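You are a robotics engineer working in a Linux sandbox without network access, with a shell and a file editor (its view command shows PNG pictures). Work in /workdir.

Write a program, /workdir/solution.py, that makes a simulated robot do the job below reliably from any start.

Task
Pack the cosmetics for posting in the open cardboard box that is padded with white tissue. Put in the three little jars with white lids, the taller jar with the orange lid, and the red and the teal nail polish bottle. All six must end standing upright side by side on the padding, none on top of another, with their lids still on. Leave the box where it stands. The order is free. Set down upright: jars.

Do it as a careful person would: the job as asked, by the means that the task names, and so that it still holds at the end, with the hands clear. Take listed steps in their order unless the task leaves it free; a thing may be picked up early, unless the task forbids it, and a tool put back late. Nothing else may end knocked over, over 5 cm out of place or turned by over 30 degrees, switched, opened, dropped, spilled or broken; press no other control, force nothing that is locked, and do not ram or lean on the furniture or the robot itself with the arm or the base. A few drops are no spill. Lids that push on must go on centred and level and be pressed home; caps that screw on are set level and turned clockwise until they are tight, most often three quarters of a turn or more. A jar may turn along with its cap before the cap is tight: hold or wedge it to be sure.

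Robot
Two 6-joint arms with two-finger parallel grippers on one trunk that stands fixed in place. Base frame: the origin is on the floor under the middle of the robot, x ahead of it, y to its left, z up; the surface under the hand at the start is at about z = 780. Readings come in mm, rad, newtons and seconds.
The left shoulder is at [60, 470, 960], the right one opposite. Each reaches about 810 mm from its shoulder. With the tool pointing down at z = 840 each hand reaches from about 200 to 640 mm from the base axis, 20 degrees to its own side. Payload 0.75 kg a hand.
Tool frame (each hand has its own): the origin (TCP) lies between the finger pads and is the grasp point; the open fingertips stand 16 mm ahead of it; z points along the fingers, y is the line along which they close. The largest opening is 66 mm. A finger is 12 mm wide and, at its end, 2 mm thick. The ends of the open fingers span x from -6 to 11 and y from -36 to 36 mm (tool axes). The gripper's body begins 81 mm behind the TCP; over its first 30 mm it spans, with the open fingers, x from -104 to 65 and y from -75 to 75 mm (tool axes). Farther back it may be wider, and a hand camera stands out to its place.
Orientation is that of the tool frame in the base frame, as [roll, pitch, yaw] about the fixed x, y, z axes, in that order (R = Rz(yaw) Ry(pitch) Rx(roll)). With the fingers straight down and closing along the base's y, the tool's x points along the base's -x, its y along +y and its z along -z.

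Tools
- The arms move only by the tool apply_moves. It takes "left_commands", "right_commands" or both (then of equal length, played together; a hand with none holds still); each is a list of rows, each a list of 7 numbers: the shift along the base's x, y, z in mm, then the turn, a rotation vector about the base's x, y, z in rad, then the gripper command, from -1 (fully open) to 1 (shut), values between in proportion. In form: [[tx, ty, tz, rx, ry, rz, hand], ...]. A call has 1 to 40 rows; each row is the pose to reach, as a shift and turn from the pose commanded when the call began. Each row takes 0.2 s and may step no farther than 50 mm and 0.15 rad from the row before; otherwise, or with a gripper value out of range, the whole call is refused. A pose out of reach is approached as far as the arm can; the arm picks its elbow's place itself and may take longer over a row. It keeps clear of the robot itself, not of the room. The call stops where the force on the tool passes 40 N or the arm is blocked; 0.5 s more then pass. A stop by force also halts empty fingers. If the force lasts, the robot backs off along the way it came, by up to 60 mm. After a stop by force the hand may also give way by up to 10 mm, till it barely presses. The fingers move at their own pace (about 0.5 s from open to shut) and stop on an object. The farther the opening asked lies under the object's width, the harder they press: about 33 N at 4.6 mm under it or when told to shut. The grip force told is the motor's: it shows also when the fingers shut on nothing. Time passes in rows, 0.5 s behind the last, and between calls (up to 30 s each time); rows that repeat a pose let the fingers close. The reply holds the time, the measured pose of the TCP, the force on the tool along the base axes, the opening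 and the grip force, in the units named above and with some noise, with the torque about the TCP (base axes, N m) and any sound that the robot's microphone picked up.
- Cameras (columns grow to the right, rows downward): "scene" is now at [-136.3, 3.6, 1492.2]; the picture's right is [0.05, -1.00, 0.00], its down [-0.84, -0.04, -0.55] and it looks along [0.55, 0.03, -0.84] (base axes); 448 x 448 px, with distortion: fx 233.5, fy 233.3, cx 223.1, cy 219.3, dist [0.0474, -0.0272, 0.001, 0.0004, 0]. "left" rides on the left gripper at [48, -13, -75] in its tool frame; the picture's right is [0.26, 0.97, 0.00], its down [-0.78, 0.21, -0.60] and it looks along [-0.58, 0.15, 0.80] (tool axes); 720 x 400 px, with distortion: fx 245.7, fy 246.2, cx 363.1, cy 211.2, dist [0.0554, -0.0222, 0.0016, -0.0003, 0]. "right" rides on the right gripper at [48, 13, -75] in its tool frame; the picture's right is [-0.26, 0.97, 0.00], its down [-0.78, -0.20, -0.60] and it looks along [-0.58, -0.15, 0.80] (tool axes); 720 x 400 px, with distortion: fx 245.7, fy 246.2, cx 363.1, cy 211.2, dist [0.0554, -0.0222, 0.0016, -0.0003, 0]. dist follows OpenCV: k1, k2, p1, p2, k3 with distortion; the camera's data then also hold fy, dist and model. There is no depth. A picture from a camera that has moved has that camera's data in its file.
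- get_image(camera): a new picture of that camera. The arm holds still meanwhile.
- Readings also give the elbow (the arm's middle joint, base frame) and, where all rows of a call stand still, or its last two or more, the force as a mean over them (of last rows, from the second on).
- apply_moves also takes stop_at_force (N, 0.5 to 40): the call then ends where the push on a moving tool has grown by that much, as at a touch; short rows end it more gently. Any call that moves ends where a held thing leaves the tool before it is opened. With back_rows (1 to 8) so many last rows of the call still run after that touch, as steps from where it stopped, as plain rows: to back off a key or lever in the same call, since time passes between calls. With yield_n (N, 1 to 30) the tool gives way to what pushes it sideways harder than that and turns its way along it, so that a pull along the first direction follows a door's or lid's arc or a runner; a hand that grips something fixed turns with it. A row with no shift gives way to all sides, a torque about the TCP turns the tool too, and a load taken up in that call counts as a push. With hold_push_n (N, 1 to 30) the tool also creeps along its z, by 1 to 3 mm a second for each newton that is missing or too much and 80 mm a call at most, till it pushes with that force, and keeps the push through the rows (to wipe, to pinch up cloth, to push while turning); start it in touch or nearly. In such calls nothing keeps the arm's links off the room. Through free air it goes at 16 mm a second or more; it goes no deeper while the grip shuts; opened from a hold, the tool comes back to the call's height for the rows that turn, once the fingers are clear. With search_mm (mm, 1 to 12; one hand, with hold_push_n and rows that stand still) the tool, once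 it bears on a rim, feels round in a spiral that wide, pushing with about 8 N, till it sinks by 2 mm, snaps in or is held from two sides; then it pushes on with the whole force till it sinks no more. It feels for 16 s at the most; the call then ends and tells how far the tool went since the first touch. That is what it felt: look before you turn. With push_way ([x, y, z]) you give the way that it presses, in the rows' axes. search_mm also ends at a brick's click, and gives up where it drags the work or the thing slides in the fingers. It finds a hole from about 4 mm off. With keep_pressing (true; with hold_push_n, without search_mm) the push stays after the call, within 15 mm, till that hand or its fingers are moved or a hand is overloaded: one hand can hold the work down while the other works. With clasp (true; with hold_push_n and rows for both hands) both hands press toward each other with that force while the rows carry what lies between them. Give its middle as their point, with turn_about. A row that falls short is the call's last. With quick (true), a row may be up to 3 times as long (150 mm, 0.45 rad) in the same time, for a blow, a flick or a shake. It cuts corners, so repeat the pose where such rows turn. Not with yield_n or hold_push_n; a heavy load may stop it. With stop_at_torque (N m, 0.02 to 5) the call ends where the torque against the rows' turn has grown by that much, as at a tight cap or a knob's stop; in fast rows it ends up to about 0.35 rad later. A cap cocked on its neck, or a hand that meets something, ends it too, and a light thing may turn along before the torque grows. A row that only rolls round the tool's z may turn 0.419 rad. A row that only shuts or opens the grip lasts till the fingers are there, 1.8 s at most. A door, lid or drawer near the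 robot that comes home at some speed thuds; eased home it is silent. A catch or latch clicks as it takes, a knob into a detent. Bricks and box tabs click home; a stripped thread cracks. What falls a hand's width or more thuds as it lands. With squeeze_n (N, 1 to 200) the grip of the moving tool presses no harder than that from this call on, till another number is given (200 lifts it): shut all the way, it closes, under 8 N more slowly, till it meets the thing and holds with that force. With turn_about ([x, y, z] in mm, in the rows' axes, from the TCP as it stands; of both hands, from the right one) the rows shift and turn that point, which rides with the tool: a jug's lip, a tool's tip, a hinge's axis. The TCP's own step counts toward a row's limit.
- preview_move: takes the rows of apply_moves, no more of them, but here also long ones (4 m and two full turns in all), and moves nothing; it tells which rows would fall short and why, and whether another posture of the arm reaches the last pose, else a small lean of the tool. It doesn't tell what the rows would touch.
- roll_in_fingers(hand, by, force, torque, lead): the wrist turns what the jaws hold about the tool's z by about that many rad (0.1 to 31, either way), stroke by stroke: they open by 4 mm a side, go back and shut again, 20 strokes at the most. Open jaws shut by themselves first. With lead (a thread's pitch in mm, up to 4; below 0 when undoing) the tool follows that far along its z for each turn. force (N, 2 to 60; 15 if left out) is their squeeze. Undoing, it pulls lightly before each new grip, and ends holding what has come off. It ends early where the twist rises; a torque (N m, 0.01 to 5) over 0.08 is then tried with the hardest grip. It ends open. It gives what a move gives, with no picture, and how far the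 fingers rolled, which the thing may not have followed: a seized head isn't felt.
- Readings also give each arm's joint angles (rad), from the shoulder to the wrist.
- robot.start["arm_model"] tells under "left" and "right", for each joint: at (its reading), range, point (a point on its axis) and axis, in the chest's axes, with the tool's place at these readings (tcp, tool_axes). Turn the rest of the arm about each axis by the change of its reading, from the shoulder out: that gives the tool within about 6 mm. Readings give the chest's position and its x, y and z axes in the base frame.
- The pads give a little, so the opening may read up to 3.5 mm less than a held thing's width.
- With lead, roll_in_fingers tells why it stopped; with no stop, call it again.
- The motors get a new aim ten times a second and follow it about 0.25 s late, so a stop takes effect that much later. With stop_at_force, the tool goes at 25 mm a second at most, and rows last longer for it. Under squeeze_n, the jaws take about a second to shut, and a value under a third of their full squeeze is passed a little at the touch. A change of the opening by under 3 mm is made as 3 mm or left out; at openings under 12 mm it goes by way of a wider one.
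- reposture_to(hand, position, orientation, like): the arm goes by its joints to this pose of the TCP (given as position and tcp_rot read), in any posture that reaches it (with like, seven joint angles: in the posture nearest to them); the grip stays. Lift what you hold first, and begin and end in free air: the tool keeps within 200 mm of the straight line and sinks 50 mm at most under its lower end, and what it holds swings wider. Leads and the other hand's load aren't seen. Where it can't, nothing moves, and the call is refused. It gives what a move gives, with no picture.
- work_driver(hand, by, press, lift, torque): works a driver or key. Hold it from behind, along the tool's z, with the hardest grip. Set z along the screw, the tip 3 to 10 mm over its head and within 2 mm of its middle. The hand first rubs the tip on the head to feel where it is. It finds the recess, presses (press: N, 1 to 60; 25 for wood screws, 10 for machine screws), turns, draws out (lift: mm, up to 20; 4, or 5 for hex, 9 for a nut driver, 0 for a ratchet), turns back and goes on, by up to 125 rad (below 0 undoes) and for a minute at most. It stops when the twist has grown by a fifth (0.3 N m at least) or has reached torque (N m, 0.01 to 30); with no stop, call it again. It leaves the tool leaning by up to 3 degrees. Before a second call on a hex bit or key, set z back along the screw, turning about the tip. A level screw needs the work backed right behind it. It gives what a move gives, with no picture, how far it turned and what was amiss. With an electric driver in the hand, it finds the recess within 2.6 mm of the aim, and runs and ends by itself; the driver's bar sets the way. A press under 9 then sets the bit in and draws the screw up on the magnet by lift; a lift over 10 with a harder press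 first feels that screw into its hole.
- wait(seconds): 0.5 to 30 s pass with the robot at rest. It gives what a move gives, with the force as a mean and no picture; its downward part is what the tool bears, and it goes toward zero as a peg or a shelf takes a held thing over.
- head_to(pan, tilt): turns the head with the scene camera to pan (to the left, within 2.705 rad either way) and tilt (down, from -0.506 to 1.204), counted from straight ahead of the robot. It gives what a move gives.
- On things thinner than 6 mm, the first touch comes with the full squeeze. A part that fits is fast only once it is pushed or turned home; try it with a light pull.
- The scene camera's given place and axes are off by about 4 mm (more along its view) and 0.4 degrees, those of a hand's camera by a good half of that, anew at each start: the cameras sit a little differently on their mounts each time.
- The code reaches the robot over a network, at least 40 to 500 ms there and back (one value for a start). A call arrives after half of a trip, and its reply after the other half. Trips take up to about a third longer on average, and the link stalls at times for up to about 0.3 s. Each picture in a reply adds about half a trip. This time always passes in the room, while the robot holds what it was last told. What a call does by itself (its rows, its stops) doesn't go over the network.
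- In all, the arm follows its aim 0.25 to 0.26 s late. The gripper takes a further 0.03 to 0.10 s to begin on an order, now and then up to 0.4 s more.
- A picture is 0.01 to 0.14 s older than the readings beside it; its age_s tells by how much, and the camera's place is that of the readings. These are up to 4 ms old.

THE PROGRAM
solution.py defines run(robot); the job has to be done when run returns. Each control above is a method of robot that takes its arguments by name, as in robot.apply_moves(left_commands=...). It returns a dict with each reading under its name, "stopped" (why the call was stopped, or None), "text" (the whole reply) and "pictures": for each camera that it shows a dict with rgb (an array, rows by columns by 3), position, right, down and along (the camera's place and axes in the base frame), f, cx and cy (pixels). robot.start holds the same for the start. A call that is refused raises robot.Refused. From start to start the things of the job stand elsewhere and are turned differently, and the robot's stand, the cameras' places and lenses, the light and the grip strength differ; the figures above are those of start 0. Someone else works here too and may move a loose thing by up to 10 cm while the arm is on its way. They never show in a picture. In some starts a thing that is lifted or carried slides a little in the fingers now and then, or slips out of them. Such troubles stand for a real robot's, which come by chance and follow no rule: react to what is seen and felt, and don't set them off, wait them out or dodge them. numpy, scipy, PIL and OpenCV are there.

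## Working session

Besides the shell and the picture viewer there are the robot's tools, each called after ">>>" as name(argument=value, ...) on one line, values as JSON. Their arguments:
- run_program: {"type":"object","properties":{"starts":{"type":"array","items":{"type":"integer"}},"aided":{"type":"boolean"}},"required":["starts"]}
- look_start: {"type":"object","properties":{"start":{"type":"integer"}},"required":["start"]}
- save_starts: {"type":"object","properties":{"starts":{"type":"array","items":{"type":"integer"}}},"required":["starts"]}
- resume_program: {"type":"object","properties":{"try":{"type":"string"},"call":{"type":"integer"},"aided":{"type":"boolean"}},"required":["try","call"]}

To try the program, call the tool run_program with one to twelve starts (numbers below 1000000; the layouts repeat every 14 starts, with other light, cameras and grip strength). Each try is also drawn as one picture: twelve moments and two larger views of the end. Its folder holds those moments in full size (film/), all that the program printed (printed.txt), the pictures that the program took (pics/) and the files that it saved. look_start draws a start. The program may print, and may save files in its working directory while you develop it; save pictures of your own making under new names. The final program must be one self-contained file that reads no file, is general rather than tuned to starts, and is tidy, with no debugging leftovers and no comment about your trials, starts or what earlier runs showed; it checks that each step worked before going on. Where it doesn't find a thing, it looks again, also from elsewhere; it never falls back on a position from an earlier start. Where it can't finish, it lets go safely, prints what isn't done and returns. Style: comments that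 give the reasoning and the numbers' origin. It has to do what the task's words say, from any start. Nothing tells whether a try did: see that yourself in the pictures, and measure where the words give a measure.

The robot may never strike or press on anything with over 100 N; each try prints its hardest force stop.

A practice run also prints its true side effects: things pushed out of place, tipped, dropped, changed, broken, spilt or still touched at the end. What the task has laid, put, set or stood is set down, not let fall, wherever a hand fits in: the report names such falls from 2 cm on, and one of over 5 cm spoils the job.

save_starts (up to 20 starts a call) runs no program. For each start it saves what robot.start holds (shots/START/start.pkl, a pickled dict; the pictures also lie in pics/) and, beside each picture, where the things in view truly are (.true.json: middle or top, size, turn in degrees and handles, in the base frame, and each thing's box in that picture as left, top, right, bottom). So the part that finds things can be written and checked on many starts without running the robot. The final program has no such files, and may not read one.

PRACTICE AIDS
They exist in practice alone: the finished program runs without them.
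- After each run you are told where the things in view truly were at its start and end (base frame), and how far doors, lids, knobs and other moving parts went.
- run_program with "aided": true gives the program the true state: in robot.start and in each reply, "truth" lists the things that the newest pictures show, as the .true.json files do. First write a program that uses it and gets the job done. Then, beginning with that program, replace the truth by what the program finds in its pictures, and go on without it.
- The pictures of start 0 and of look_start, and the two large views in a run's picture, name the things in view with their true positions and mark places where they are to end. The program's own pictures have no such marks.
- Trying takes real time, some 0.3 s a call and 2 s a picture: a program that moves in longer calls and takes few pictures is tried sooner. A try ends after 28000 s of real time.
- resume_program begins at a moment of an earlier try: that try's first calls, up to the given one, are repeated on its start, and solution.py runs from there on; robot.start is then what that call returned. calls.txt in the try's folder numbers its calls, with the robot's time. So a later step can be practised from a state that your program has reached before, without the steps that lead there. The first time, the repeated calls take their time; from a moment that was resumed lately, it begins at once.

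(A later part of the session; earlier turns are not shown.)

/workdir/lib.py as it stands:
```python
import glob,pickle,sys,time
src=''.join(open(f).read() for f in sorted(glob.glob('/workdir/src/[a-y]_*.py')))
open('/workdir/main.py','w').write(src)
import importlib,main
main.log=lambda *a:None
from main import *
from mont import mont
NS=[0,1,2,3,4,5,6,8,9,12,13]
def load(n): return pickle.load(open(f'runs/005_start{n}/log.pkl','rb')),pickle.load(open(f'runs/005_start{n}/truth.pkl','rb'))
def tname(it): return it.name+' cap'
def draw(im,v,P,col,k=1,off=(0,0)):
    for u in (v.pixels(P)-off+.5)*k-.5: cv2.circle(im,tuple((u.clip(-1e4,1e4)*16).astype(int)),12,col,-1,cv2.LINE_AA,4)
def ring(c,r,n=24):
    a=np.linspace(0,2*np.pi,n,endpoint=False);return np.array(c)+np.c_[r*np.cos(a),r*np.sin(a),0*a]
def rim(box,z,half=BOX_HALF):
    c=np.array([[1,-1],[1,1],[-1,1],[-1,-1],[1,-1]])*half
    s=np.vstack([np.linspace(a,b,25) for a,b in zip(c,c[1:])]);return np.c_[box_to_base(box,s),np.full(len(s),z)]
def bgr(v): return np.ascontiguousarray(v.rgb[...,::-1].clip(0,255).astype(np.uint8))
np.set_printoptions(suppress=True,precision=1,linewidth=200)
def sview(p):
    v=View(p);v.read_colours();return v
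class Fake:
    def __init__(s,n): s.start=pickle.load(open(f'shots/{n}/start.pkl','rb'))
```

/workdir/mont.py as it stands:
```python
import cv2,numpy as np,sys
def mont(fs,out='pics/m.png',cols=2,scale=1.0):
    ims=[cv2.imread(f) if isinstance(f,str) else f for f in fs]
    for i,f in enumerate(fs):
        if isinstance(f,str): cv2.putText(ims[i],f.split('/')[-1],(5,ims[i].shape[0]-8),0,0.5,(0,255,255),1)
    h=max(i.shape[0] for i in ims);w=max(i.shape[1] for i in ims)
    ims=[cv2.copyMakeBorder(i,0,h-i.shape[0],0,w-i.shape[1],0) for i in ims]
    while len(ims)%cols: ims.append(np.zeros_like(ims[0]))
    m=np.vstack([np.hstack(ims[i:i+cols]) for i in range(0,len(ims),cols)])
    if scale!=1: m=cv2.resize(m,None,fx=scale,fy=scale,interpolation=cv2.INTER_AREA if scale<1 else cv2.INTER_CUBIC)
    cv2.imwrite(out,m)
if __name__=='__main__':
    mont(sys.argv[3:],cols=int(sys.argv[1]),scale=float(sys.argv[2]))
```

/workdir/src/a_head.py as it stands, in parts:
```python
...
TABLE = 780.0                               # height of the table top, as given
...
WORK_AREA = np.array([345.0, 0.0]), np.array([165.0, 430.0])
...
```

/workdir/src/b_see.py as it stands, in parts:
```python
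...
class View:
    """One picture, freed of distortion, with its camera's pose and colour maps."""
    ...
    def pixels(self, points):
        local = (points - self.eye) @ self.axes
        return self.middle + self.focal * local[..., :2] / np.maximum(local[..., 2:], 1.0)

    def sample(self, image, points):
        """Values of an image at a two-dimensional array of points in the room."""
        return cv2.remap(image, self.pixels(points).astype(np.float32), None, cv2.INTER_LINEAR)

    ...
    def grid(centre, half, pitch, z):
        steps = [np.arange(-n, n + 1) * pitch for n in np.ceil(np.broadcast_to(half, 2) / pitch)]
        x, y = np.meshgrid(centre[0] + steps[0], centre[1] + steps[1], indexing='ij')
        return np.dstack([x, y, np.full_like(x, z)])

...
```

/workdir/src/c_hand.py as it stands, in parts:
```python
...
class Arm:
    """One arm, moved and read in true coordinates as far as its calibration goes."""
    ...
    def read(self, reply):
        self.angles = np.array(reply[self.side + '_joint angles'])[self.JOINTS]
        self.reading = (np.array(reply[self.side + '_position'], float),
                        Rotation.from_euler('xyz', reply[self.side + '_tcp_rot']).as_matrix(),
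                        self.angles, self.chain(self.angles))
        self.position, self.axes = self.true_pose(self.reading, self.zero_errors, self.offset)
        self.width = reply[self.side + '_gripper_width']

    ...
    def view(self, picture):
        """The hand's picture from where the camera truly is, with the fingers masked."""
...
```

View /workdir/pics/m.png

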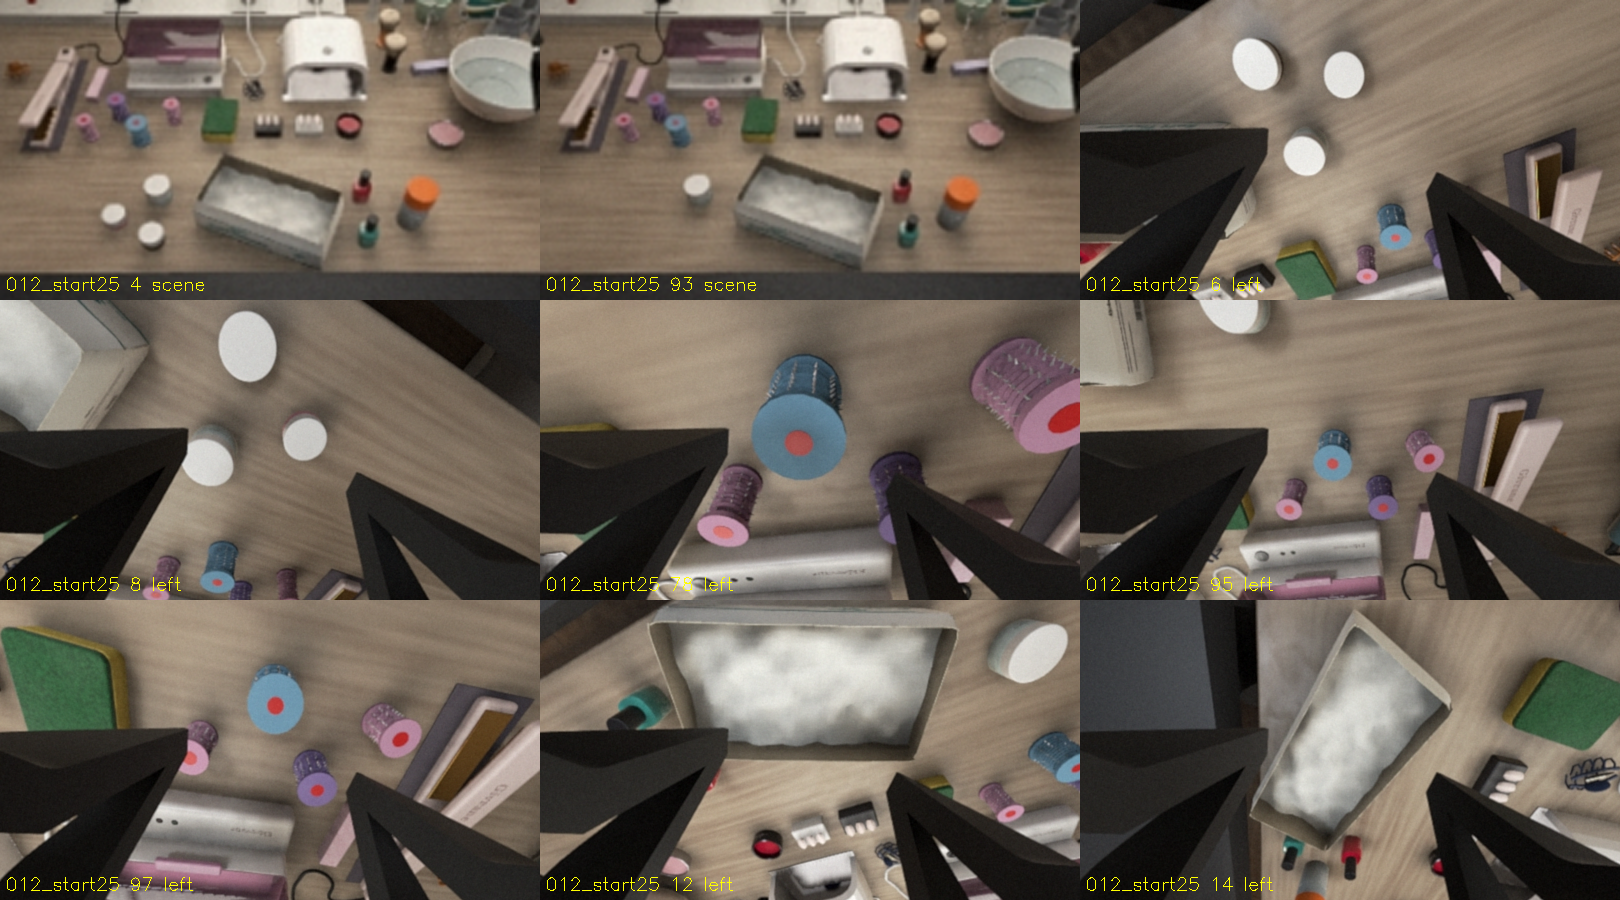

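>>> save_starts(starts=[20,21,22,23,24,25,26,27,28,29,30,31,32,33,34,35,36,37,38,39])

```text
shots/20: start.pkl, pics/000_scene.true.json, pics/000_right.true.json, pics/000_left.true.json
shots/21: start.pkl, pics/000_scene.true.json, pics/000_right.true.json, pics/000_left.true.json
shots/22: start.pkl, pics/000_scene.true.json, pics/000_right.true.json, pics/000_left.true.json
shots/23: start.pkl, pics/000_scene.true.json, pics/000_right.true.json, pics/000_left.true.json
shots/24: start.pkl, pics/000_scene.true.json, pics/000_right.true.json, pics/000_left.true.json
shots/25: start.pkl, pics/000_scene.true.json, pics/000_right.true.json, pics/000_left.true.json
shots/26: start.pkl, pics/000_scene.true.json, pics/000_right.true.json, pics/000_left.true.json
shots/27: start.pkl, pics/000_scene.true.json, pics/000_right.true.json, pics/000_left.true.json
shots/28: start.pkl, pics/000_scene.true.json, pics/000_right.true.json, pics/000_left.true.json
shots/29: start.pkl, pics/000_scene.true.json, pics/000_right.true.json, pics/000_left.true.json
shots/30: start.pkl, pics/000_scene.true.json, pics/000_right.true.json, pics/000_left.true.json
shots/31: start.pkl, pics/000_scene.true.json, pics/000_right.true.json, pics/000_left.true.json
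shots/32: start.pkl, pics/000_scene.true.json, pics/000_right.true.json, pics/000_left.true.json
shots/33: start.pkl, pics/000_scene.true.json, pics/000_right.true.json, pics/000_left.true.json
shots/34: start.pkl, pics/000_scene.true.json, pics/000_right.true.json, pics/000_left.true.json
shots/35: start.pkl, pics/000_scene.true.json, pics/000_right.true.json, pics/000_left.true.json
shots/36: start.pkl, pics/000_scene.true.json, pics/000_right.true.json, pics/000_left.true.json
shots/37: start.pkl, pics/000_scene.true.json, pics/000_right.true.json, pics/000_left.true.json
shots/38: start.pkl, pics/000_scene.true.json, pics/000_right.true.json, pics/000_left.true.json
shots/39: start.pkl, pics/000_scene.true.json, pics/000_right.true.json, pics/000_left.true.json
```

>>> save_starts(starts=[40,41,42,43,44,45,46,47,48,49,50,51,52,53,54,55,56,57,58,59])

```text
shots/40: start.pkl, pics/000_scene.true.json, pics/000_right.true.json, pics/000_left.true.json
shots/41: start.pkl, pics/000_scene.true.json, pics/000_right.true.json, pics/000_left.true.json
shots/42: start.pkl, pics/000_scene.true.json, pics/000_right.true.json, pics/000_left.true.json
shots/43: start.pkl, pics/000_scene.true.json, pics/000_right.true.json, pics/000_left.true.json
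shots/44: start.pkl, pics/000_scene.true.json, pics/000_right.true.json, pics/000_left.true.json
shots/45: start.pkl, pics/000_scene.true.json, pics/000_right.true.json, pics/000_left.true.json
shots/46: start.pkl, pics/000_scene.true.json, pics/000_right.true.json, pics/000_left.true.json
shots/47: start.pkl, pics/000_scene.true.json, pics/000_right.true.json, pics/000_left.true.json
shots/48: start.pkl, pics/000_scene.true.json, pics/000_right.true.json, pics/000_left.true.json
shots/49: start.pkl, pics/000_scene.true.json, pics/000_right.true.json, pics/000_left.true.json
shots/50: start.pkl, pics/000_scene.true.json, pics/000_right.true.json, pics/000_left.true.json
shots/51: start.pkl, pics/000_scene.true.json, pics/000_right.true.json, pics/000_left.true.json
shots/52: start.pkl, pics/000_scene.true.json, pics/000_right.true.json, pics/000_left.true.json
shots/53: start.pkl, pics/000_scene.true.json, pics/000_right.true.json, pics/000_left.true.json
shots/54: start.pkl, pics/000_scene.true.json, pics/000_right.true.json, pics/000_left.true.json
shots/55: start.pkl, pics/000_scene.true.json, pics/000_right.true.json, pics/000_left.true.json
shots/56: start.pkl, pics/000_scene.true.json, pics/000_right.true.json, pics/000_left.true.json
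shots/57: start.pkl, pics/000_scene.true.json, pics/000_right.true.json, pics/000_left.true.json
shots/58: start.pkl, pics/000_scene.true.json, pics/000_right.true.json, pics/000_left.true.json
shots/59: start.pkl, pics/000_scene.true.json, pics/000_right.true.json, pics/000_left.true.json
```

```bash
cd /workdir && cat > col2.py <<'E'
from lib import *
import json,collections
def logs(v):
    log=np.log(v.rgb+8);grid=v.grid(*WORK_AREA,6,TABLE);seen=v.sample(log,grid)[v.sample(v.free,grid)>.99]
    wood=seen[(seen.mean(1)>np.log(70))&(seen[:,0]-seen[:,2]>.08)];wood=np.median(wood if len(wood)>20 else log.reshape(-1,3),axis=0)
    r,g,b=(log-wood).transpose(2,0,1);return np.dstack([(r+g+b)/3,r-b,g-(r+b)/2]),wood
D=collections.defaultdict(list);W=collections.defaultdict(list)
def take(v,things,kind):
    L,wood=logs(v);W[kind].append([wood.mean(),wood[0]-wood[2]])
    for t in things:
        if 'centre' not in t or t['tilt']>5 or t['foot_top_z'][1]>880: continue
        n=t['name'];p=np.r_[t['centre'][:2],t['foot_top_z'][1]]
        if n=='hair roller': n+=' %d'%t['size'][0]
        elif not n.endswith('cap') and n not in('brush soap','gel pot'): continue
        g=v.grid(p,1,.25*t['size'][0],p[2])
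        if v.sample(v.free,g).min()<.99 or not 20<v.pixels(p)[1]<v.rgb.shape[0]-20: continue
        if abs(p[1])<110 and kind=='hand': continue
        D[kind,n].append(np.median(v.sample(L,g).reshape(-1,3),0))
for n in range(60):
    st=pickle.load(open(f'shots/{n}/start.pkl','rb'));T=json.load(open(f'shots/{n}/pics/000_scene.true.json'))['things']
    take(View(st['pictures']['scene']),T,'scene')
for d in sorted(glob.glob('runs/00[89]_*')+glob.glob('runs/01[12]_*')):
    st,C=pickle.load(open(d+'/calls.pkl','rb'));k={'left':0,'right':0}
    arms={s:Arm(type('R',(),{'start':st}),s) for s in k}
    for n,a,o in C:
        if n=='apply_moves':
            for s in k: arms[s].read(o)
        if n=='get_image' and a['camera']!='scene':
            s=a['camera'];k[s]+=1
            if k[s]>3: continue
            v=arms[s].view(o['pictures'][s]);T=[]
            for t in o['truth']:
                if 'box' in t and 'centre' in t:   # move the thing to where its box is in the picture
                    t=dict(t);c=np.array(t['centre']);b=np.array(t['box'],float);P=o['pictures'][s]
                    u=cv2.undistortPoints(np.array([[(b[:2]+b[2:])/2]]),np.array([[P['f'],0,P['cx']],[0,P['fy'],P['cy']],[0,0,1]]),np.array(P['dist']))[0,0]
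                    ray=v.axes@np.r_[u,1];q=v.eye+ray*(c[2]-v.eye[2])/ray[2]
                    if np.linalg.norm(q-c)<30: t['centre']=q;T.append(t)
            take(v,T,'hand')
np.set_printoptions(precision=2)
for k in sorted(D):
    a=np.array(D[k]);print(k,len(a),'bright',np.percentile(a[:,0],[3,50,97]),'warm',np.percentile(a[:,1],[3,50,97]),'tint',np.percentile(a[:,2],[3,50,97]))
for k in W: print(k,np.percentile(np.exp(np.array(W[k])[:,0])-8,[0,50,100]),np.percentile(np.array(W[k])[:,1],[0,50,100]))
E
python col2.py
```

```text
Traceback (most recent call last):
  File "/workdir/col2.py", line 21, in <module>
    take(View(st['pictures']['scene']),T,'scene')
    ~~~~^^^^^^^^^^^^^^^^^^^^^^^^^^^^^^^^^^^^^^^^^
  File "/workdir/col2.py", line 11, in take
    if 'centre' not in t or t['tilt']>5 or t['foot_top_z'][1]>880: continue
                            ~^^^^^^^^
KeyError: 'tilt'
```

```bash
cd /workdir && sed -i "s/if 'centre' not in t or t\['tilt'\]>5/if 'foot_top_z' not in t or t.get('tilt',99)>5/" col2.py && python col2.py
```

```text
('scene', 'brow wax cap') 59 bright [0.38 0.53 0.6 ] warm [-0.25 -0.22 -0.19] tint [-0.01 -0.    0.  ]
('scene', 'brush soap') 2 bright [0.24 0.3  0.36] warm [-0.08 -0.06 -0.04] tint [-0.12 -0.12 -0.12]
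('scene', 'eye cream cap') 60 bright [0.42 0.55 0.6 ] warm [-0.26 -0.22 -0.19] tint [-0.01 -0.    0.  ]
('scene', 'gel pot') 26 bright [-1.21 -0.22 -0.07] warm [0.01 0.13 0.24] tint [-0.27 -0.2  -0.02]
('scene', 'hair roller 30') 14 bright [-0.83  0.09  0.18] warm [-0.12 -0.06  0.01] tint [-0.23 -0.18 -0.14]
('scene', 'hair roller 35') 1 bright [-0.09 -0.09 -0.09] warm [-0.19 -0.19 -0.19] tint [-0.21 -0.21 -0.21]
('scene', 'hair roller 40') 42 bright [-1.19 -0.08  0.12] warm [-0.5  -0.43 -0.2 ] tint [-0.03 -0.    0.02]
('scene', 'lip balm cap') 55 bright [0.36 0.52 0.58] warm [-0.24 -0.21 -0.18] tint [-0.01 -0.01  0.  ]
('scene', 'night cream cap') 60 bright [-0.07  0.    0.08] warm [0.6  0.77 0.89] tint [-0.08 -0.04 -0.  ]
('scene', 'red nail polish cap') 60 bright [-0.54 -0.13  0.2 ] warm [-0.16 -0.09 -0.01] tint [-0.04 -0.01  0.01]
('scene', 'teal nail polish cap') 60 bright [-0.59 -0.26  0.07] warm [-0.22 -0.15 -0.07] tint [-0.02 -0.    0.02]
scene [ 91.47 121.74 153.53] [0.18 0.28 0.36]
hand [100.75 127.47 163.98] [0.13 0.29 0.53]
```

```bash
cd /workdir && ls && wc -l src/*.py && cat src/a_head.py
```

```text
__pycache__
acc.py
an.py
an2.py
build.sh
bv.py
col.py
col2.py
ed.py
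exp
fing.py
force.py
fr.py
fr2.py
fr3.py
fr4.py
fr5.py
held.py
lay.py
lib.py
main.py
mont.py
moved.py
pics
plan0.py
replay.py
runs
shots
showlog.py
solution.py
sp.py
sp2.py
src
st.py
start0
t1.py
t10.py
t11.py
t12.py
t13.py
t2.py
t3.py
t4.py
t5.py
t6.py
t7.py
t8.py
t9.py
tl.py
v1.py
  116 src/a_head.py
  315 src/b_see.py
  257 src/c_hand.py
  227 src/d_plan.py
  429 src/e_job.py
   25 src/z_dev.py
 1369 total
"""Pack six cosmetics upright, side by side, into the padded cardboard box.

The head camera finds the box and the items to about a centimetre. The arms'
readings are off by some millimetres and degrees, so each grasp and each descent
into the box is aimed with the camera of the hand that makes it. The hand is
almost as wide as the box, so spots and hand poses are planned for all items
together. An item that slips out or has been moved is looked for again, and stood
up if it lies. Units: mm, rad, N; base frame unless said otherwise.
"""
import cv2
import numpy as np
from scipy.optimize import least_squares, linear_sum_assignment
from scipy.spatial.transform import Rotation

TABLE = 780.0                               # height of the table top, as given
BOX_HALF = np.array([116.0, 59.0])          # half length and width of the box, outside
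BOX_INNER = np.array([111.0, 54.0])         # the same inside: the walls are 5 mm thick
RIM, FLOOR = TABLE + 72, TABLE + 3          # of the box; the tissue gives way fully
TISSUE = TABLE + 36                         # the tissue closes over what is lower than this
# The strip of table that the arms work on, as centre and half size.
WORK_AREA = np.array([345.0, 0.0]), np.array([165.0, 430.0])
UP = np.array([0.0, 0.0, 1.0])
RNG = np.random.default_rng(0)


class Item:
    """One thing to pack: its measures, and what is known of it at present."""

    def __init__(self, name, colour, body, cap, neck, height, grip):
        self.name, self.colour = name, colour
        self.body, self.cap = body, cap      # half widths of the body and of the lid or cap
        self.neck, self.height = neck, height        # where the lid begins and ends
        self.grip = grip                     # height of the TCP above its foot when it is held
        self.bottle = cap < body
        self.radius = 1.16 * body if self.bottle else cap        # a bottle is a rounded square
        self.opening = 2 * cap + 17          # leaves the fingers room for the aim's error
        self.foot, self.axis = None, UP      # middle of its bottom, and the way to its top
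        self.last = None                     # where it was when it was last known
        self.spot = None                     # where it is packed, in the box's axes
        self.in_doubt = False                # packed, but not seen standing afterwards
        self.setbacks = 0

    def settle(self, foot, axis):
        self.foot, self.axis, self.last = foot, axis, (foot + axis * self.height / 2)[:2]

    @property
    def top(self):
        return self.foot + self.height * self.axis

    @property
    def lying(self):
        return self.foot is not None and self.axis[2] < 0.5

    def hull(self):
        """Its foot, its top, and rings of points round foot, neck and top."""
        angles = np.linspace(0, 2 * np.pi, 12, endpoint=False)
        rings = [np.c_[radius * np.cos(angles), radius * np.sin(angles), 0 * angles + z]
                 for radius, z in ((self.radius, 0), (self.radius, self.neck), (self.cap, self.height))]
        points = np.vstack([0 * UP, self.height * UP, *rings])
        return self.foot + points @ turn(np.cross(UP, self.axis) * np.pi / 2).T

    def prisms(self, foot, axis=UP):
        """Upright cylinders (x, y, radius, top) that cover it; feet may come as columns."""
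        if axis[2] < 0.5:
            return [(*(foot + axis * along)[:2], self.radius, foot[2] + self.radius)
                    for along in np.linspace(10, self.height - 10, 3)]
        cap = [(foot[0], foot[1], self.cap, foot[2] + self.height)]
        return cap + [(foot[0], foot[1], self.radius, foot[2] + self.neck)] * self.bottle


def cosmetics():
    """The items with their measured sizes, in packing order.

    Low ones go first, as the hand has to go deepest for them. The fingertips reach
    to 7 mm above a little jar's foot, to 4 mm above a bottle's shoulder, and past the tall jar's lid.
    """
    return [Item('lip balm', 'white', 18.5, 19, 12, 26, 23),
            Item('brow wax', 'white', 19.5, 20, 16, 30, 24),
            Item('eye cream', 'white', 21, 22, 26, 40, 30),
            Item('red nail polish', 'red', 15.5, 9, 40, 72, 60),
            Item('teal nail polish', 'teal', 15.5, 9, 40, 72, 60),
            Item('night cream', 'orange', 22.5, 24.5, 67, 97, 72)]


def turn(vector):
    """Rotation matrix of a rotation vector, or matrices of many."""
    return Rotation.from_rotvec(vector).as_matrix()


def turn_vector(matrix):
    return Rotation.from_matrix(matrix).as_rotvec()


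def wrap(angle, period=2 * np.pi):
    return (angle + period / 2) % period - period / 2


def bearing(vector):
    return np.arctan2(vector[..., 1], vector[..., 0])


def box_to_base(box, spot):
    """Base x, y of points given in the axes of the box (x, y, yaw)."""
    return box[:2] + spot @ turn(UP * box[2])[:2, :2].T


def base_to_box(box, point):
    return (point[..., :2] - box[:2]) @ turn(UP * box[2])[:2, :2]


def rim_corners(box):
    return np.c_[box_to_base(box, BOX_HALF * [[1, 1], [1, -1], [-1, -1], [-1, 1]]), np.full(4, RIM)]


def in_box(box, point):
    return (abs(base_to_box(box, point)) < BOX_HALF).all(-1)
```

```bash
cd /workdir && cat src/b_see.py
```

```text
# ------------------------------------------------------------------- seeing

def step_up(value, at, width):
    """Soft threshold: 0 well under `at`, 1 well over it."""
    return 0.5 + 0.5 * np.tanh((value - at) / width)


class View:
    """One picture, freed of distortion, with its camera's pose and colour maps."""

    def __init__(self, picture, eye=None, axes=None):
        self.eye = np.array(picture['position'], float) if eye is None else eye
        self.axes = np.array([picture['right'], picture['down'], picture['along']], float).T if axes is None else axes
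        self.focal = np.array([picture['f'], picture['fy']])
        self.middle = np.array([picture['cx'], picture['cy']])
        lens = np.array([[picture['f'], 0, picture['cx']], [0, picture['fy'], picture['cy']], [0, 0, 1]])
        dist = np.array(picture['dist'], float)
        rgb = np.asarray(picture['rgb'], np.float32)
        self.rgb = cv2.GaussianBlur(cv2.undistort(rgb, lens, dist), (0, 0), 0.6)
        # 1 where the picture shows the room, 0 on its border and on the robot's own hand.
        self.free = (cv2.undistort(np.ones(rgb.shape[:2], np.float32), lens, dist) > 0.99).astype(np.float32)

    def read_colours(self):
        """Rate colours as log ratios to the wooden top, which cancels light and colour cast."""
        log = np.log(self.rgb + 8)
        grid = self.grid(*WORK_AREA, 6, TABLE)
        seen = self.sample(log, grid)[self.sample(self.free, grid) > 0.99]
        # Wood is neither dark nor neutral; the box, the floor and the robot are one or both.
        wood = seen[(seen.mean(1) > np.log(70)) & (seen[:, 0] - seen[:, 2] > 0.08)]
        wood = np.median(wood if len(wood) > 20 else log.reshape(-1, 3), axis=0)
        red, green, blue = (log - wood).transpose(2, 0, 1)
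        bright, warm, tint = (red + green + blue) / 3, red - blue, green - (red + blue) / 2
        # Thresholds lie half way between the wood (0) and each colour's own value.
        neutral = step_up(-warm, 0.1, 0.06) * step_up(warm, -0.5, 0.1)
        self.colour = {
            'pale': neutral * step_up(bright, -0.55, 0.15),
            'white': step_up(bright - warm, 0.3, 0.2) * step_up(-warm, 0.05, 0.06),
            'black': step_up(-np.maximum(red, green), 0.6, 0.25),
            'orange': step_up(warm, 0.6, 0.2) * step_up(tint + 0.25 * warm, 0.0, 0.1),
            'red': step_up(red - green, 0.5, 0.2) * step_up(-tint - 0.25 * warm, 0.0, 0.1),
            'teal': step_up(green - red, 0.4, 0.2),
            'other': step_up(np.hypot(warm, 2 * tint), 0.15, 0.06)}
        # For edges plain values are used, as logs would shift a blurred edge to its dark side.
        red, green, blue = (self.rgb / np.exp(wood)).transpose(2, 0, 1)
        self.grey = (red + green + blue) / 3
        black = -np.maximum(np.maximum(red, green), blue)
        self.cap_image = {'white': blue, 'orange': red - blue, 'red': black, 'teal': black}

    def pixels(self, points):
        local = (points - self.eye) @ self.axes
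        return self.middle + self.focal * local[..., :2] / np.maximum(local[..., 2:], 1.0)

    def sample(self, image, points):
        """Values of an image at a two-dimensional array of points in the room."""
        return cv2.remap(image, self.pixels(points).astype(np.float32), None, cv2.INTER_LINEAR)

    def hide(self, points, margin):
        """Mark what the convex body round these points covers, and `margin` px more."""
        hull = cv2.convexHull(self.pixels(points).clip(-5000, 5000).astype(np.int32))
        cv2.fillConvexPoly(self.free, hull, 0)
        cv2.polylines(self.free, [hull], True, 0, 2 * margin + 1)

    @staticmethod
    def grid(centre, half, pitch, z):
        steps = [np.arange(-n, n + 1) * pitch for n in np.ceil(np.broadcast_to(half, 2) / pitch)]
        x, y = np.meshgrid(centre[0] + steps[0], centre[1] + steps[1], indexing='ij')
        return np.dstack([x, y, np.full_like(x, z)])

    def match(self, colour, grid, inside, around):
        """For each grid point: the colour's share inside a shape less its share round it."""
        seen = self.sample(self.colour[colour] * self.free, grid)
        kernel = inside / inside.sum() - around / around.sum()
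        return cv2.filter2D(seen, -1, kernel.astype(np.float32), borderType=cv2.BORDER_REPLICATE)


def fit_outline(view, image, outline, guess, sigma, slack):
    """Fit a known outline to the edges of an image.

    A pose is (x, y, z, yaw, relative change of size), `sigma` how far each may be
    off the guess, `slack` how far (mm) the real edges may stray from the model.
    outline(pose) gives points, their tangents (anticlockwise from above) and
    whether the image falls outward (1), rises (-1) or may do either (0).
    Returns the pose and the share of the visible outline that lies on edges.
    """
    guess = np.array(guess, float)
    sigma = np.maximum(sigma, 1e-6)
    pose, share = guess.copy(), 0.0
    for spread in (1.0, 0.3, 0.1, 0.0):
        points, tangents, sign = outline(pose)
        at = view.pixels(points)
        along = view.pixels(points + 0.1 * tangents) - at
        normal = along[:, ::-1] * [-1, 1] / (np.linalg.norm(along, axis=1)[:, None] + 1e-9)
        # How many pixels each point moves outward for one sigma of each parameter.
        arm = (points - pose[:3]) * [1, 1, 0]
        motions = [*np.eye(3), np.cross(UP, arm), arm]
        gain = np.array([((view.pixels(points + 0.01 * s * m) - at) * normal).sum(1) * 100
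                         for m, s in zip(motions, sigma)]).T
        band = 1.0 + slack * view.focal[0] / np.linalg.norm(points - view.eye, axis=1)
        span = min(np.median(2.5 * spread * np.linalg.norm(gain, axis=1) + 2 * band) + 2, 80)
        offsets = np.arange(-span, span, 0.5)
        lines = (at[:, None] + offsets[:, None] * normal[:, None]).astype(np.float32)
        free = cv2.remap(view.free, lines, None, cv2.INTER_LINEAR) > 0.99
        visible = free[:, len(offsets) // 2]
        if visible.sum() < 10:
            return guess, 0.0
        # The four strongest edges across each point, to a fraction of a pixel.
        slope = -np.gradient(cv2.GaussianBlur(cv2.remap(image, lines, None, cv2.INTER_CUBIC), (7, 1), 1.2), 0.5, axis=1)
        slope = np.where(sign[:, None] == 0, abs(slope), sign[:, None] * slope)
        before, here, after = slope[:, :-2], slope[:, 1:-1], slope[:, 2:]
        peak = np.where((here > before) & (here >= after) & free[:, 1:-1], here, 0).clip(0)
        where = offsets[1:-1] + 0.25 * (after - before) / np.maximum(2 * here - before - after, 1e-9)
        best = np.argsort(-peak, axis=1)[:, :4]
        peak, where = np.take_along_axis(peak, best, 1), np.take_along_axis(where, best, 1)
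        # Wood grain and noise slope by under 0.02 of the wood's brightness a pixel.
        weight = step_up(peak, 0.03, 0.015) * np.sqrt(peak / (peak[:, :1] + 1e-9))

        def support(shifts, width):
            miss = ((shifts @ gain.T)[..., None] - where) / width[:, None]
            return weight * (1 - miss ** 2).clip(0)

        # A random search finds the right edges; least squares then settles on them.
        start = (pose - guess) / sigma
        tries = np.vstack([np.zeros(5), RNG.normal(size=(1500 if spread else 0, 5)) * spread])
        width = band + 0.3 * spread * np.linalg.norm(gain, axis=1)
        shift = tries[np.argmax(support(tries, width).max(2).sum(1) - ((start + tries) ** 2).sum(1))]
        for _ in range(4):
            near = support(shift, width)
            trust = near.max(1) * 4 / band ** 2
            target = where[np.arange(len(where)), near.argmax(1)]
            shift = np.linalg.solve(gain.T * trust @ gain + np.eye(5), gain.T @ (trust * target) - start)
        pose = pose + shift * sigma
        share = float(np.mean(support(shift, band).max(1)[visible] > 0.3))
    return pose, share


def fit_cap(view, item, top, sigma):
    """Fit an upright item's cap; the pose is that of the middle of its top."""
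    angles = np.linspace(0, 2 * np.pi, 48, endpoint=False)
    outward = np.c_[np.cos(angles), np.sin(angles), 0 * angles]

    def outline(pose):
        points = pose[:3] + outward * item.cap * (1 + pose[4])
        facing = ((view.eye - points) * outward).sum(1) > 0
        if item.colour != 'white':           # the shaded side of a white lid is as dark as the wood
            points[facing, 2] -= item.height - item.neck
        return points, np.cross(UP, outward), np.ones(len(points))

    return fit_outline(view, view.cap_image[item.colour], outline, [*top, 0, 0], sigma, 0.2)


def peaks(grid, score, centre, half):
    """The places within `half` of `centre` where a score peaks, with the scores, best first."""
    found = (score == cv2.dilate(score, np.ones((15, 15)))) & (score > 0.2)
    found &= (abs(grid[..., :2] - centre) <= half).all(2)
    order = np.argsort(-score[found])
    return list(zip(grid[found][order, :2], score[found][order]))


def patches(view, colour, radius, centre, half, z):
    """A 2 mm grid at this height, and how well a round patch of the colour suits each point."""
    grid = view.grid(centre, half + 34, 2.0, z)
    distance = np.linalg.norm(view.grid((0, 0), 34, 2.0, 0), axis=2)
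    return grid, view.match(colour, grid, distance < radius, abs(distance - radius - 6) < 4).clip(0)


def search_standing(view, item, centre, half, floor):
    """Places where the colours suit the item standing on `floor`."""
    if item.bottle:                          # a coloured body under a black cap
        grid, body = patches(view, item.colour, item.body, centre, half, floor + item.neck / 2)
        _, cap = patches(view, 'black', item.cap, centre, half, floor + (item.neck + item.height) / 2)
        return peaks(grid, np.sqrt(body * (cap + 0.2)), centre, half)
    height = item.height if item.colour == 'white' else (item.neck + item.height) / 2
    return peaks(*patches(view, item.colour, item.cap, centre, half, floor + height), centre, half)


def search_colour(view, item, centre, half):
    """Places where the item's own colour shows, whichever way up it is."""
    radius = item.body if item.bottle else 0.8 * item.cap
    return peaks(*patches(view, item.colour, radius, centre, half, TABLE + item.body), centre, half)


def sight(view, item, foot, within, depth=8):
    """The middle of the top of an item that stands near `foot`, or None if it doesn't show.

    `depth` is how far the camera's height may be off.
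    """
    places = [foot[:2]] + [xy for xy, _ in search_standing(view, item, foot[:2], within, foot[2])[:2]]
    for xy in places:
        pose, share = fit_cap(view, item, np.r_[xy, foot[2] + item.height], [3, 3, depth, 0, 0])
        log('   sight', item.name, pose[:3] - foot - item.height * UP, round(share, 2))
        if share > 0.6:
            return pose[:3]
    return None


def place_standing(view, group, box):
    """Place the items of one colour that the head's view shows standing beside the box.

    One that was known before counts only where it last was: from so far off a moved
    or fallen thing is easily mistaken, and the hands will look for it.
    """
    first, lids = group[0], []
    for xy, score in search_standing(view, first, *WORK_AREA, TABLE):
        if score > 0.35 and not in_box(box, xy) and len(lids) < len(group):
            size = 0.1 * (first.colour == 'white')
            pose, share = fit_cap(view, first, np.r_[xy, TABLE + first.height], [4, 4, 0, 0, size])
            if share > 0.7:
                lids.append(pose)
    # White lids differ only in size and height, and so in how large they look.
    costs, feet = np.zeros((len(group), len(lids))), {}
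    for i, item in enumerate(group):
        item.foot = None
        nearer = (view.eye[2] - TABLE - item.height) / (view.eye[2] - TABLE - first.height)
        for j, pose in enumerate(lids):
            feet[i, j] = np.r_[view.eye[:2] + (pose[:2] - view.eye[:2]) * nearer, TABLE]
            moved = item.last is not None and np.linalg.norm(feet[i, j][:2] - item.last) > 12
            costs[i, j] = (1 + pose[4] - item.cap / first.cap / nearer) ** 2 + moved
    for i, j in zip(*linear_sum_assignment(costs)):
        if costs[i, j] < 1:
            group[i].settle(feet[i, j], UP)


def cylinder_depth(eyes, rays, axes, low, high, radius):
    """How far each ray goes to each cylinder, or infinity; `eyes` is the eye from each one's foot."""
    along, start = axes @ rays.T + 1e-6, (eyes * axes).sum(1, keepdims=True)
    a, b = 1 - along ** 2, eyes @ rays.T - start * along
    root = np.sqrt((b ** 2 - a * ((eyes ** 2).sum(1, keepdims=True) - start ** 2 - radius ** 2)).clip(0))
    ends = (low - start) / along, (high - start) / along
    near, far = np.maximum((-b - root) / a, np.minimum(*ends)), np.minimum((root - b) / a, np.maximum(*ends))
    return np.where(near < far, near, np.inf)


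def fit_lying(view, item, xy, floor):
    """Fit the item, on its side with its coloured part near `xy`, by comparing colours.

    Returns its foot, its axis and how like it the picture is there: 1 if body and cap
    both show their colours all over and nowhere round about, 0 or less if they don't.
    """
    grid = view.grid(xy, item.height, 2.0, floor + item.body)
    free = view.sample(view.free, grid) > 0.99
    rays = grid[free] - view.eye
    rays = (rays / np.linalg.norm(rays, axis=1)[:, None]).astype(np.float32)
    names = (item.colour, 'black') if item.bottle else ('other', item.colour)
    body, cap = (view.sample(view.colour[name], grid)[free] for name in names)
    # A jar's body is only known not to be wood, which much else isn't either.
    votes = (2 * body - 1, 2 * cap - 1) if item.bottle else (0.25 * (2 * body * (1 - cap) - 1), 2 * cap - 1)
    middle = item.neck / 2 if item.bottle else (item.neck + item.height) / 2

    def render(poses, more=0):
        axes = np.c_[np.cos(poses[:, 2]), np.sin(poses[:, 2]), 0 * poses[:, 2]]
        feet = np.c_[poses[:, :2], np.full(len(poses), floor + item.body)] - middle * axes
        depths = [cylinder_depth(np.float32(view.eye - feet), rays, np.float32(axes), low - more, high + more, r + more)
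                  for low, high, r in ((0, item.neck, item.body), (item.neck, item.height, item.cap))]
        return feet, axes, depths[0] < depths[1], depths[1] < depths[0]

    poses = np.c_[np.tile(xy, (72, 1)), np.radians(np.arange(0, 360, 5))]
    for spread in (1.0, 0.6, 0.3, 0.15, 0.08):
        _, _, on_body, on_cap = render(poses)
        best = poses[np.argsort(-(on_body @ votes[0] + on_cap @ votes[1]))[:6]]
        poses = np.vstack([best, np.repeat(best, 11, 0) + RNG.normal(size=(66, 3)) * [7, 7, 0.3] * spread])
    feet, axes, on_body, on_cap = render(best[:1])
    around = np.logical_or(*render(best[:1], 7)[2:]) & ~np.logical_or(*render(best[:1], 2)[2:])
    if min(on_body.sum(), on_cap.sum(), around.sum()) < 30:
        return feet[0], axes[0], 0.0
    stray = (np.maximum(body, cap) if item.bottle else cap)[around[0]].mean()
    return feet[0], axes[0], float(min(body[on_body[0]].mean(), cap[on_cap[0]].mean()) - stray)


def fit_box(view, box, sigma):
    """Fit the box's rim; returns (x, y, yaw), the rim's height as seen, and the share."""
    corners = np.array([[1, -1], [1, 1], [-1, 1], [-1, -1], [1, -1]]) * (BOX_INNER + 0.3)
    spots, tangents = [], []
    for a, b in zip(corners, corners[1:]):
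        length = np.linalg.norm(b - a)
        for s in np.arange(8, length - 7, 5):
            spots.append([*(a + (b - a) * s / length), 0])
            tangents.append([*((b - a) / length), 0])

    def outline(pose):
        axes = turn(UP * pose[3])
        points, along = pose[:3] + spots @ axes.T, tangents @ axes.T
        # Where the dark inner face of a wall shows, the picture brightens at the rim.
        inner_face = ((view.eye - points) * np.cross(UP, along)).sum(1) > 10
        return points, along, np.where(inner_face, -1, 0)

    pose, share = fit_outline(view, view.grey, outline, [*box[:2], RIM, box[2], 0], sigma, 1.2)
    return pose[[0, 1, 3]], pose[2], share


def refit_box(view, box, within):
    """Fit the rim from many guesses, since the print on the walls has rim-like edges too."""
    guesses = view.grid(box, within, 9.0, box[2]).reshape(-1, 3)
    fits = [fit_box(view, guess, [3.5, 3.5, 3, 0.025, 0]) for guess in guesses]
    # Where the picture leaves a choice, the nearer place wins.
    return max(fits, key=lambda fit: fit[2] - 0.11 * np.linalg.norm(fit[0][:2] - box[:2]) / within)


def search_box(view):
    """Find the box as a pale rectangle of its size, then fit its rim; None if it isn't seen."""
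    pitch, best = 4.0, (0.0, None)
    # Padding and outer walls make one pale patch, which lies a little under half the box's height.
    grid = view.grid(WORK_AREA[0], WORK_AREA[1] + 60, pitch, TABLE + 8)
    offsets = view.grid((0, 0), 160, pitch, 0)[..., :2]
    allowed = (abs(grid[..., :2] - WORK_AREA[0]) <= WORK_AREA[1]).all(2)
    for yaw in np.radians(np.arange(0, 180, 5)):
        outside = (abs(base_to_box(np.array([0, 0, yaw]), offsets)) - BOX_HALF).max(2)
        score = view.match('pale', grid, outside < 0, abs(outside - 20) < 10) * allowed
        if score.max() > best[0]:
            best = score.max(), np.r_[grid.reshape(-1, 3)[score.argmax(), :2], yaw]
    if best[0] < 0.3:
        return None
    box, _, share = fit_box(view, best[1], [8, 8, 0, 0.06, 0])
    return box if share > 0.5 else None
```

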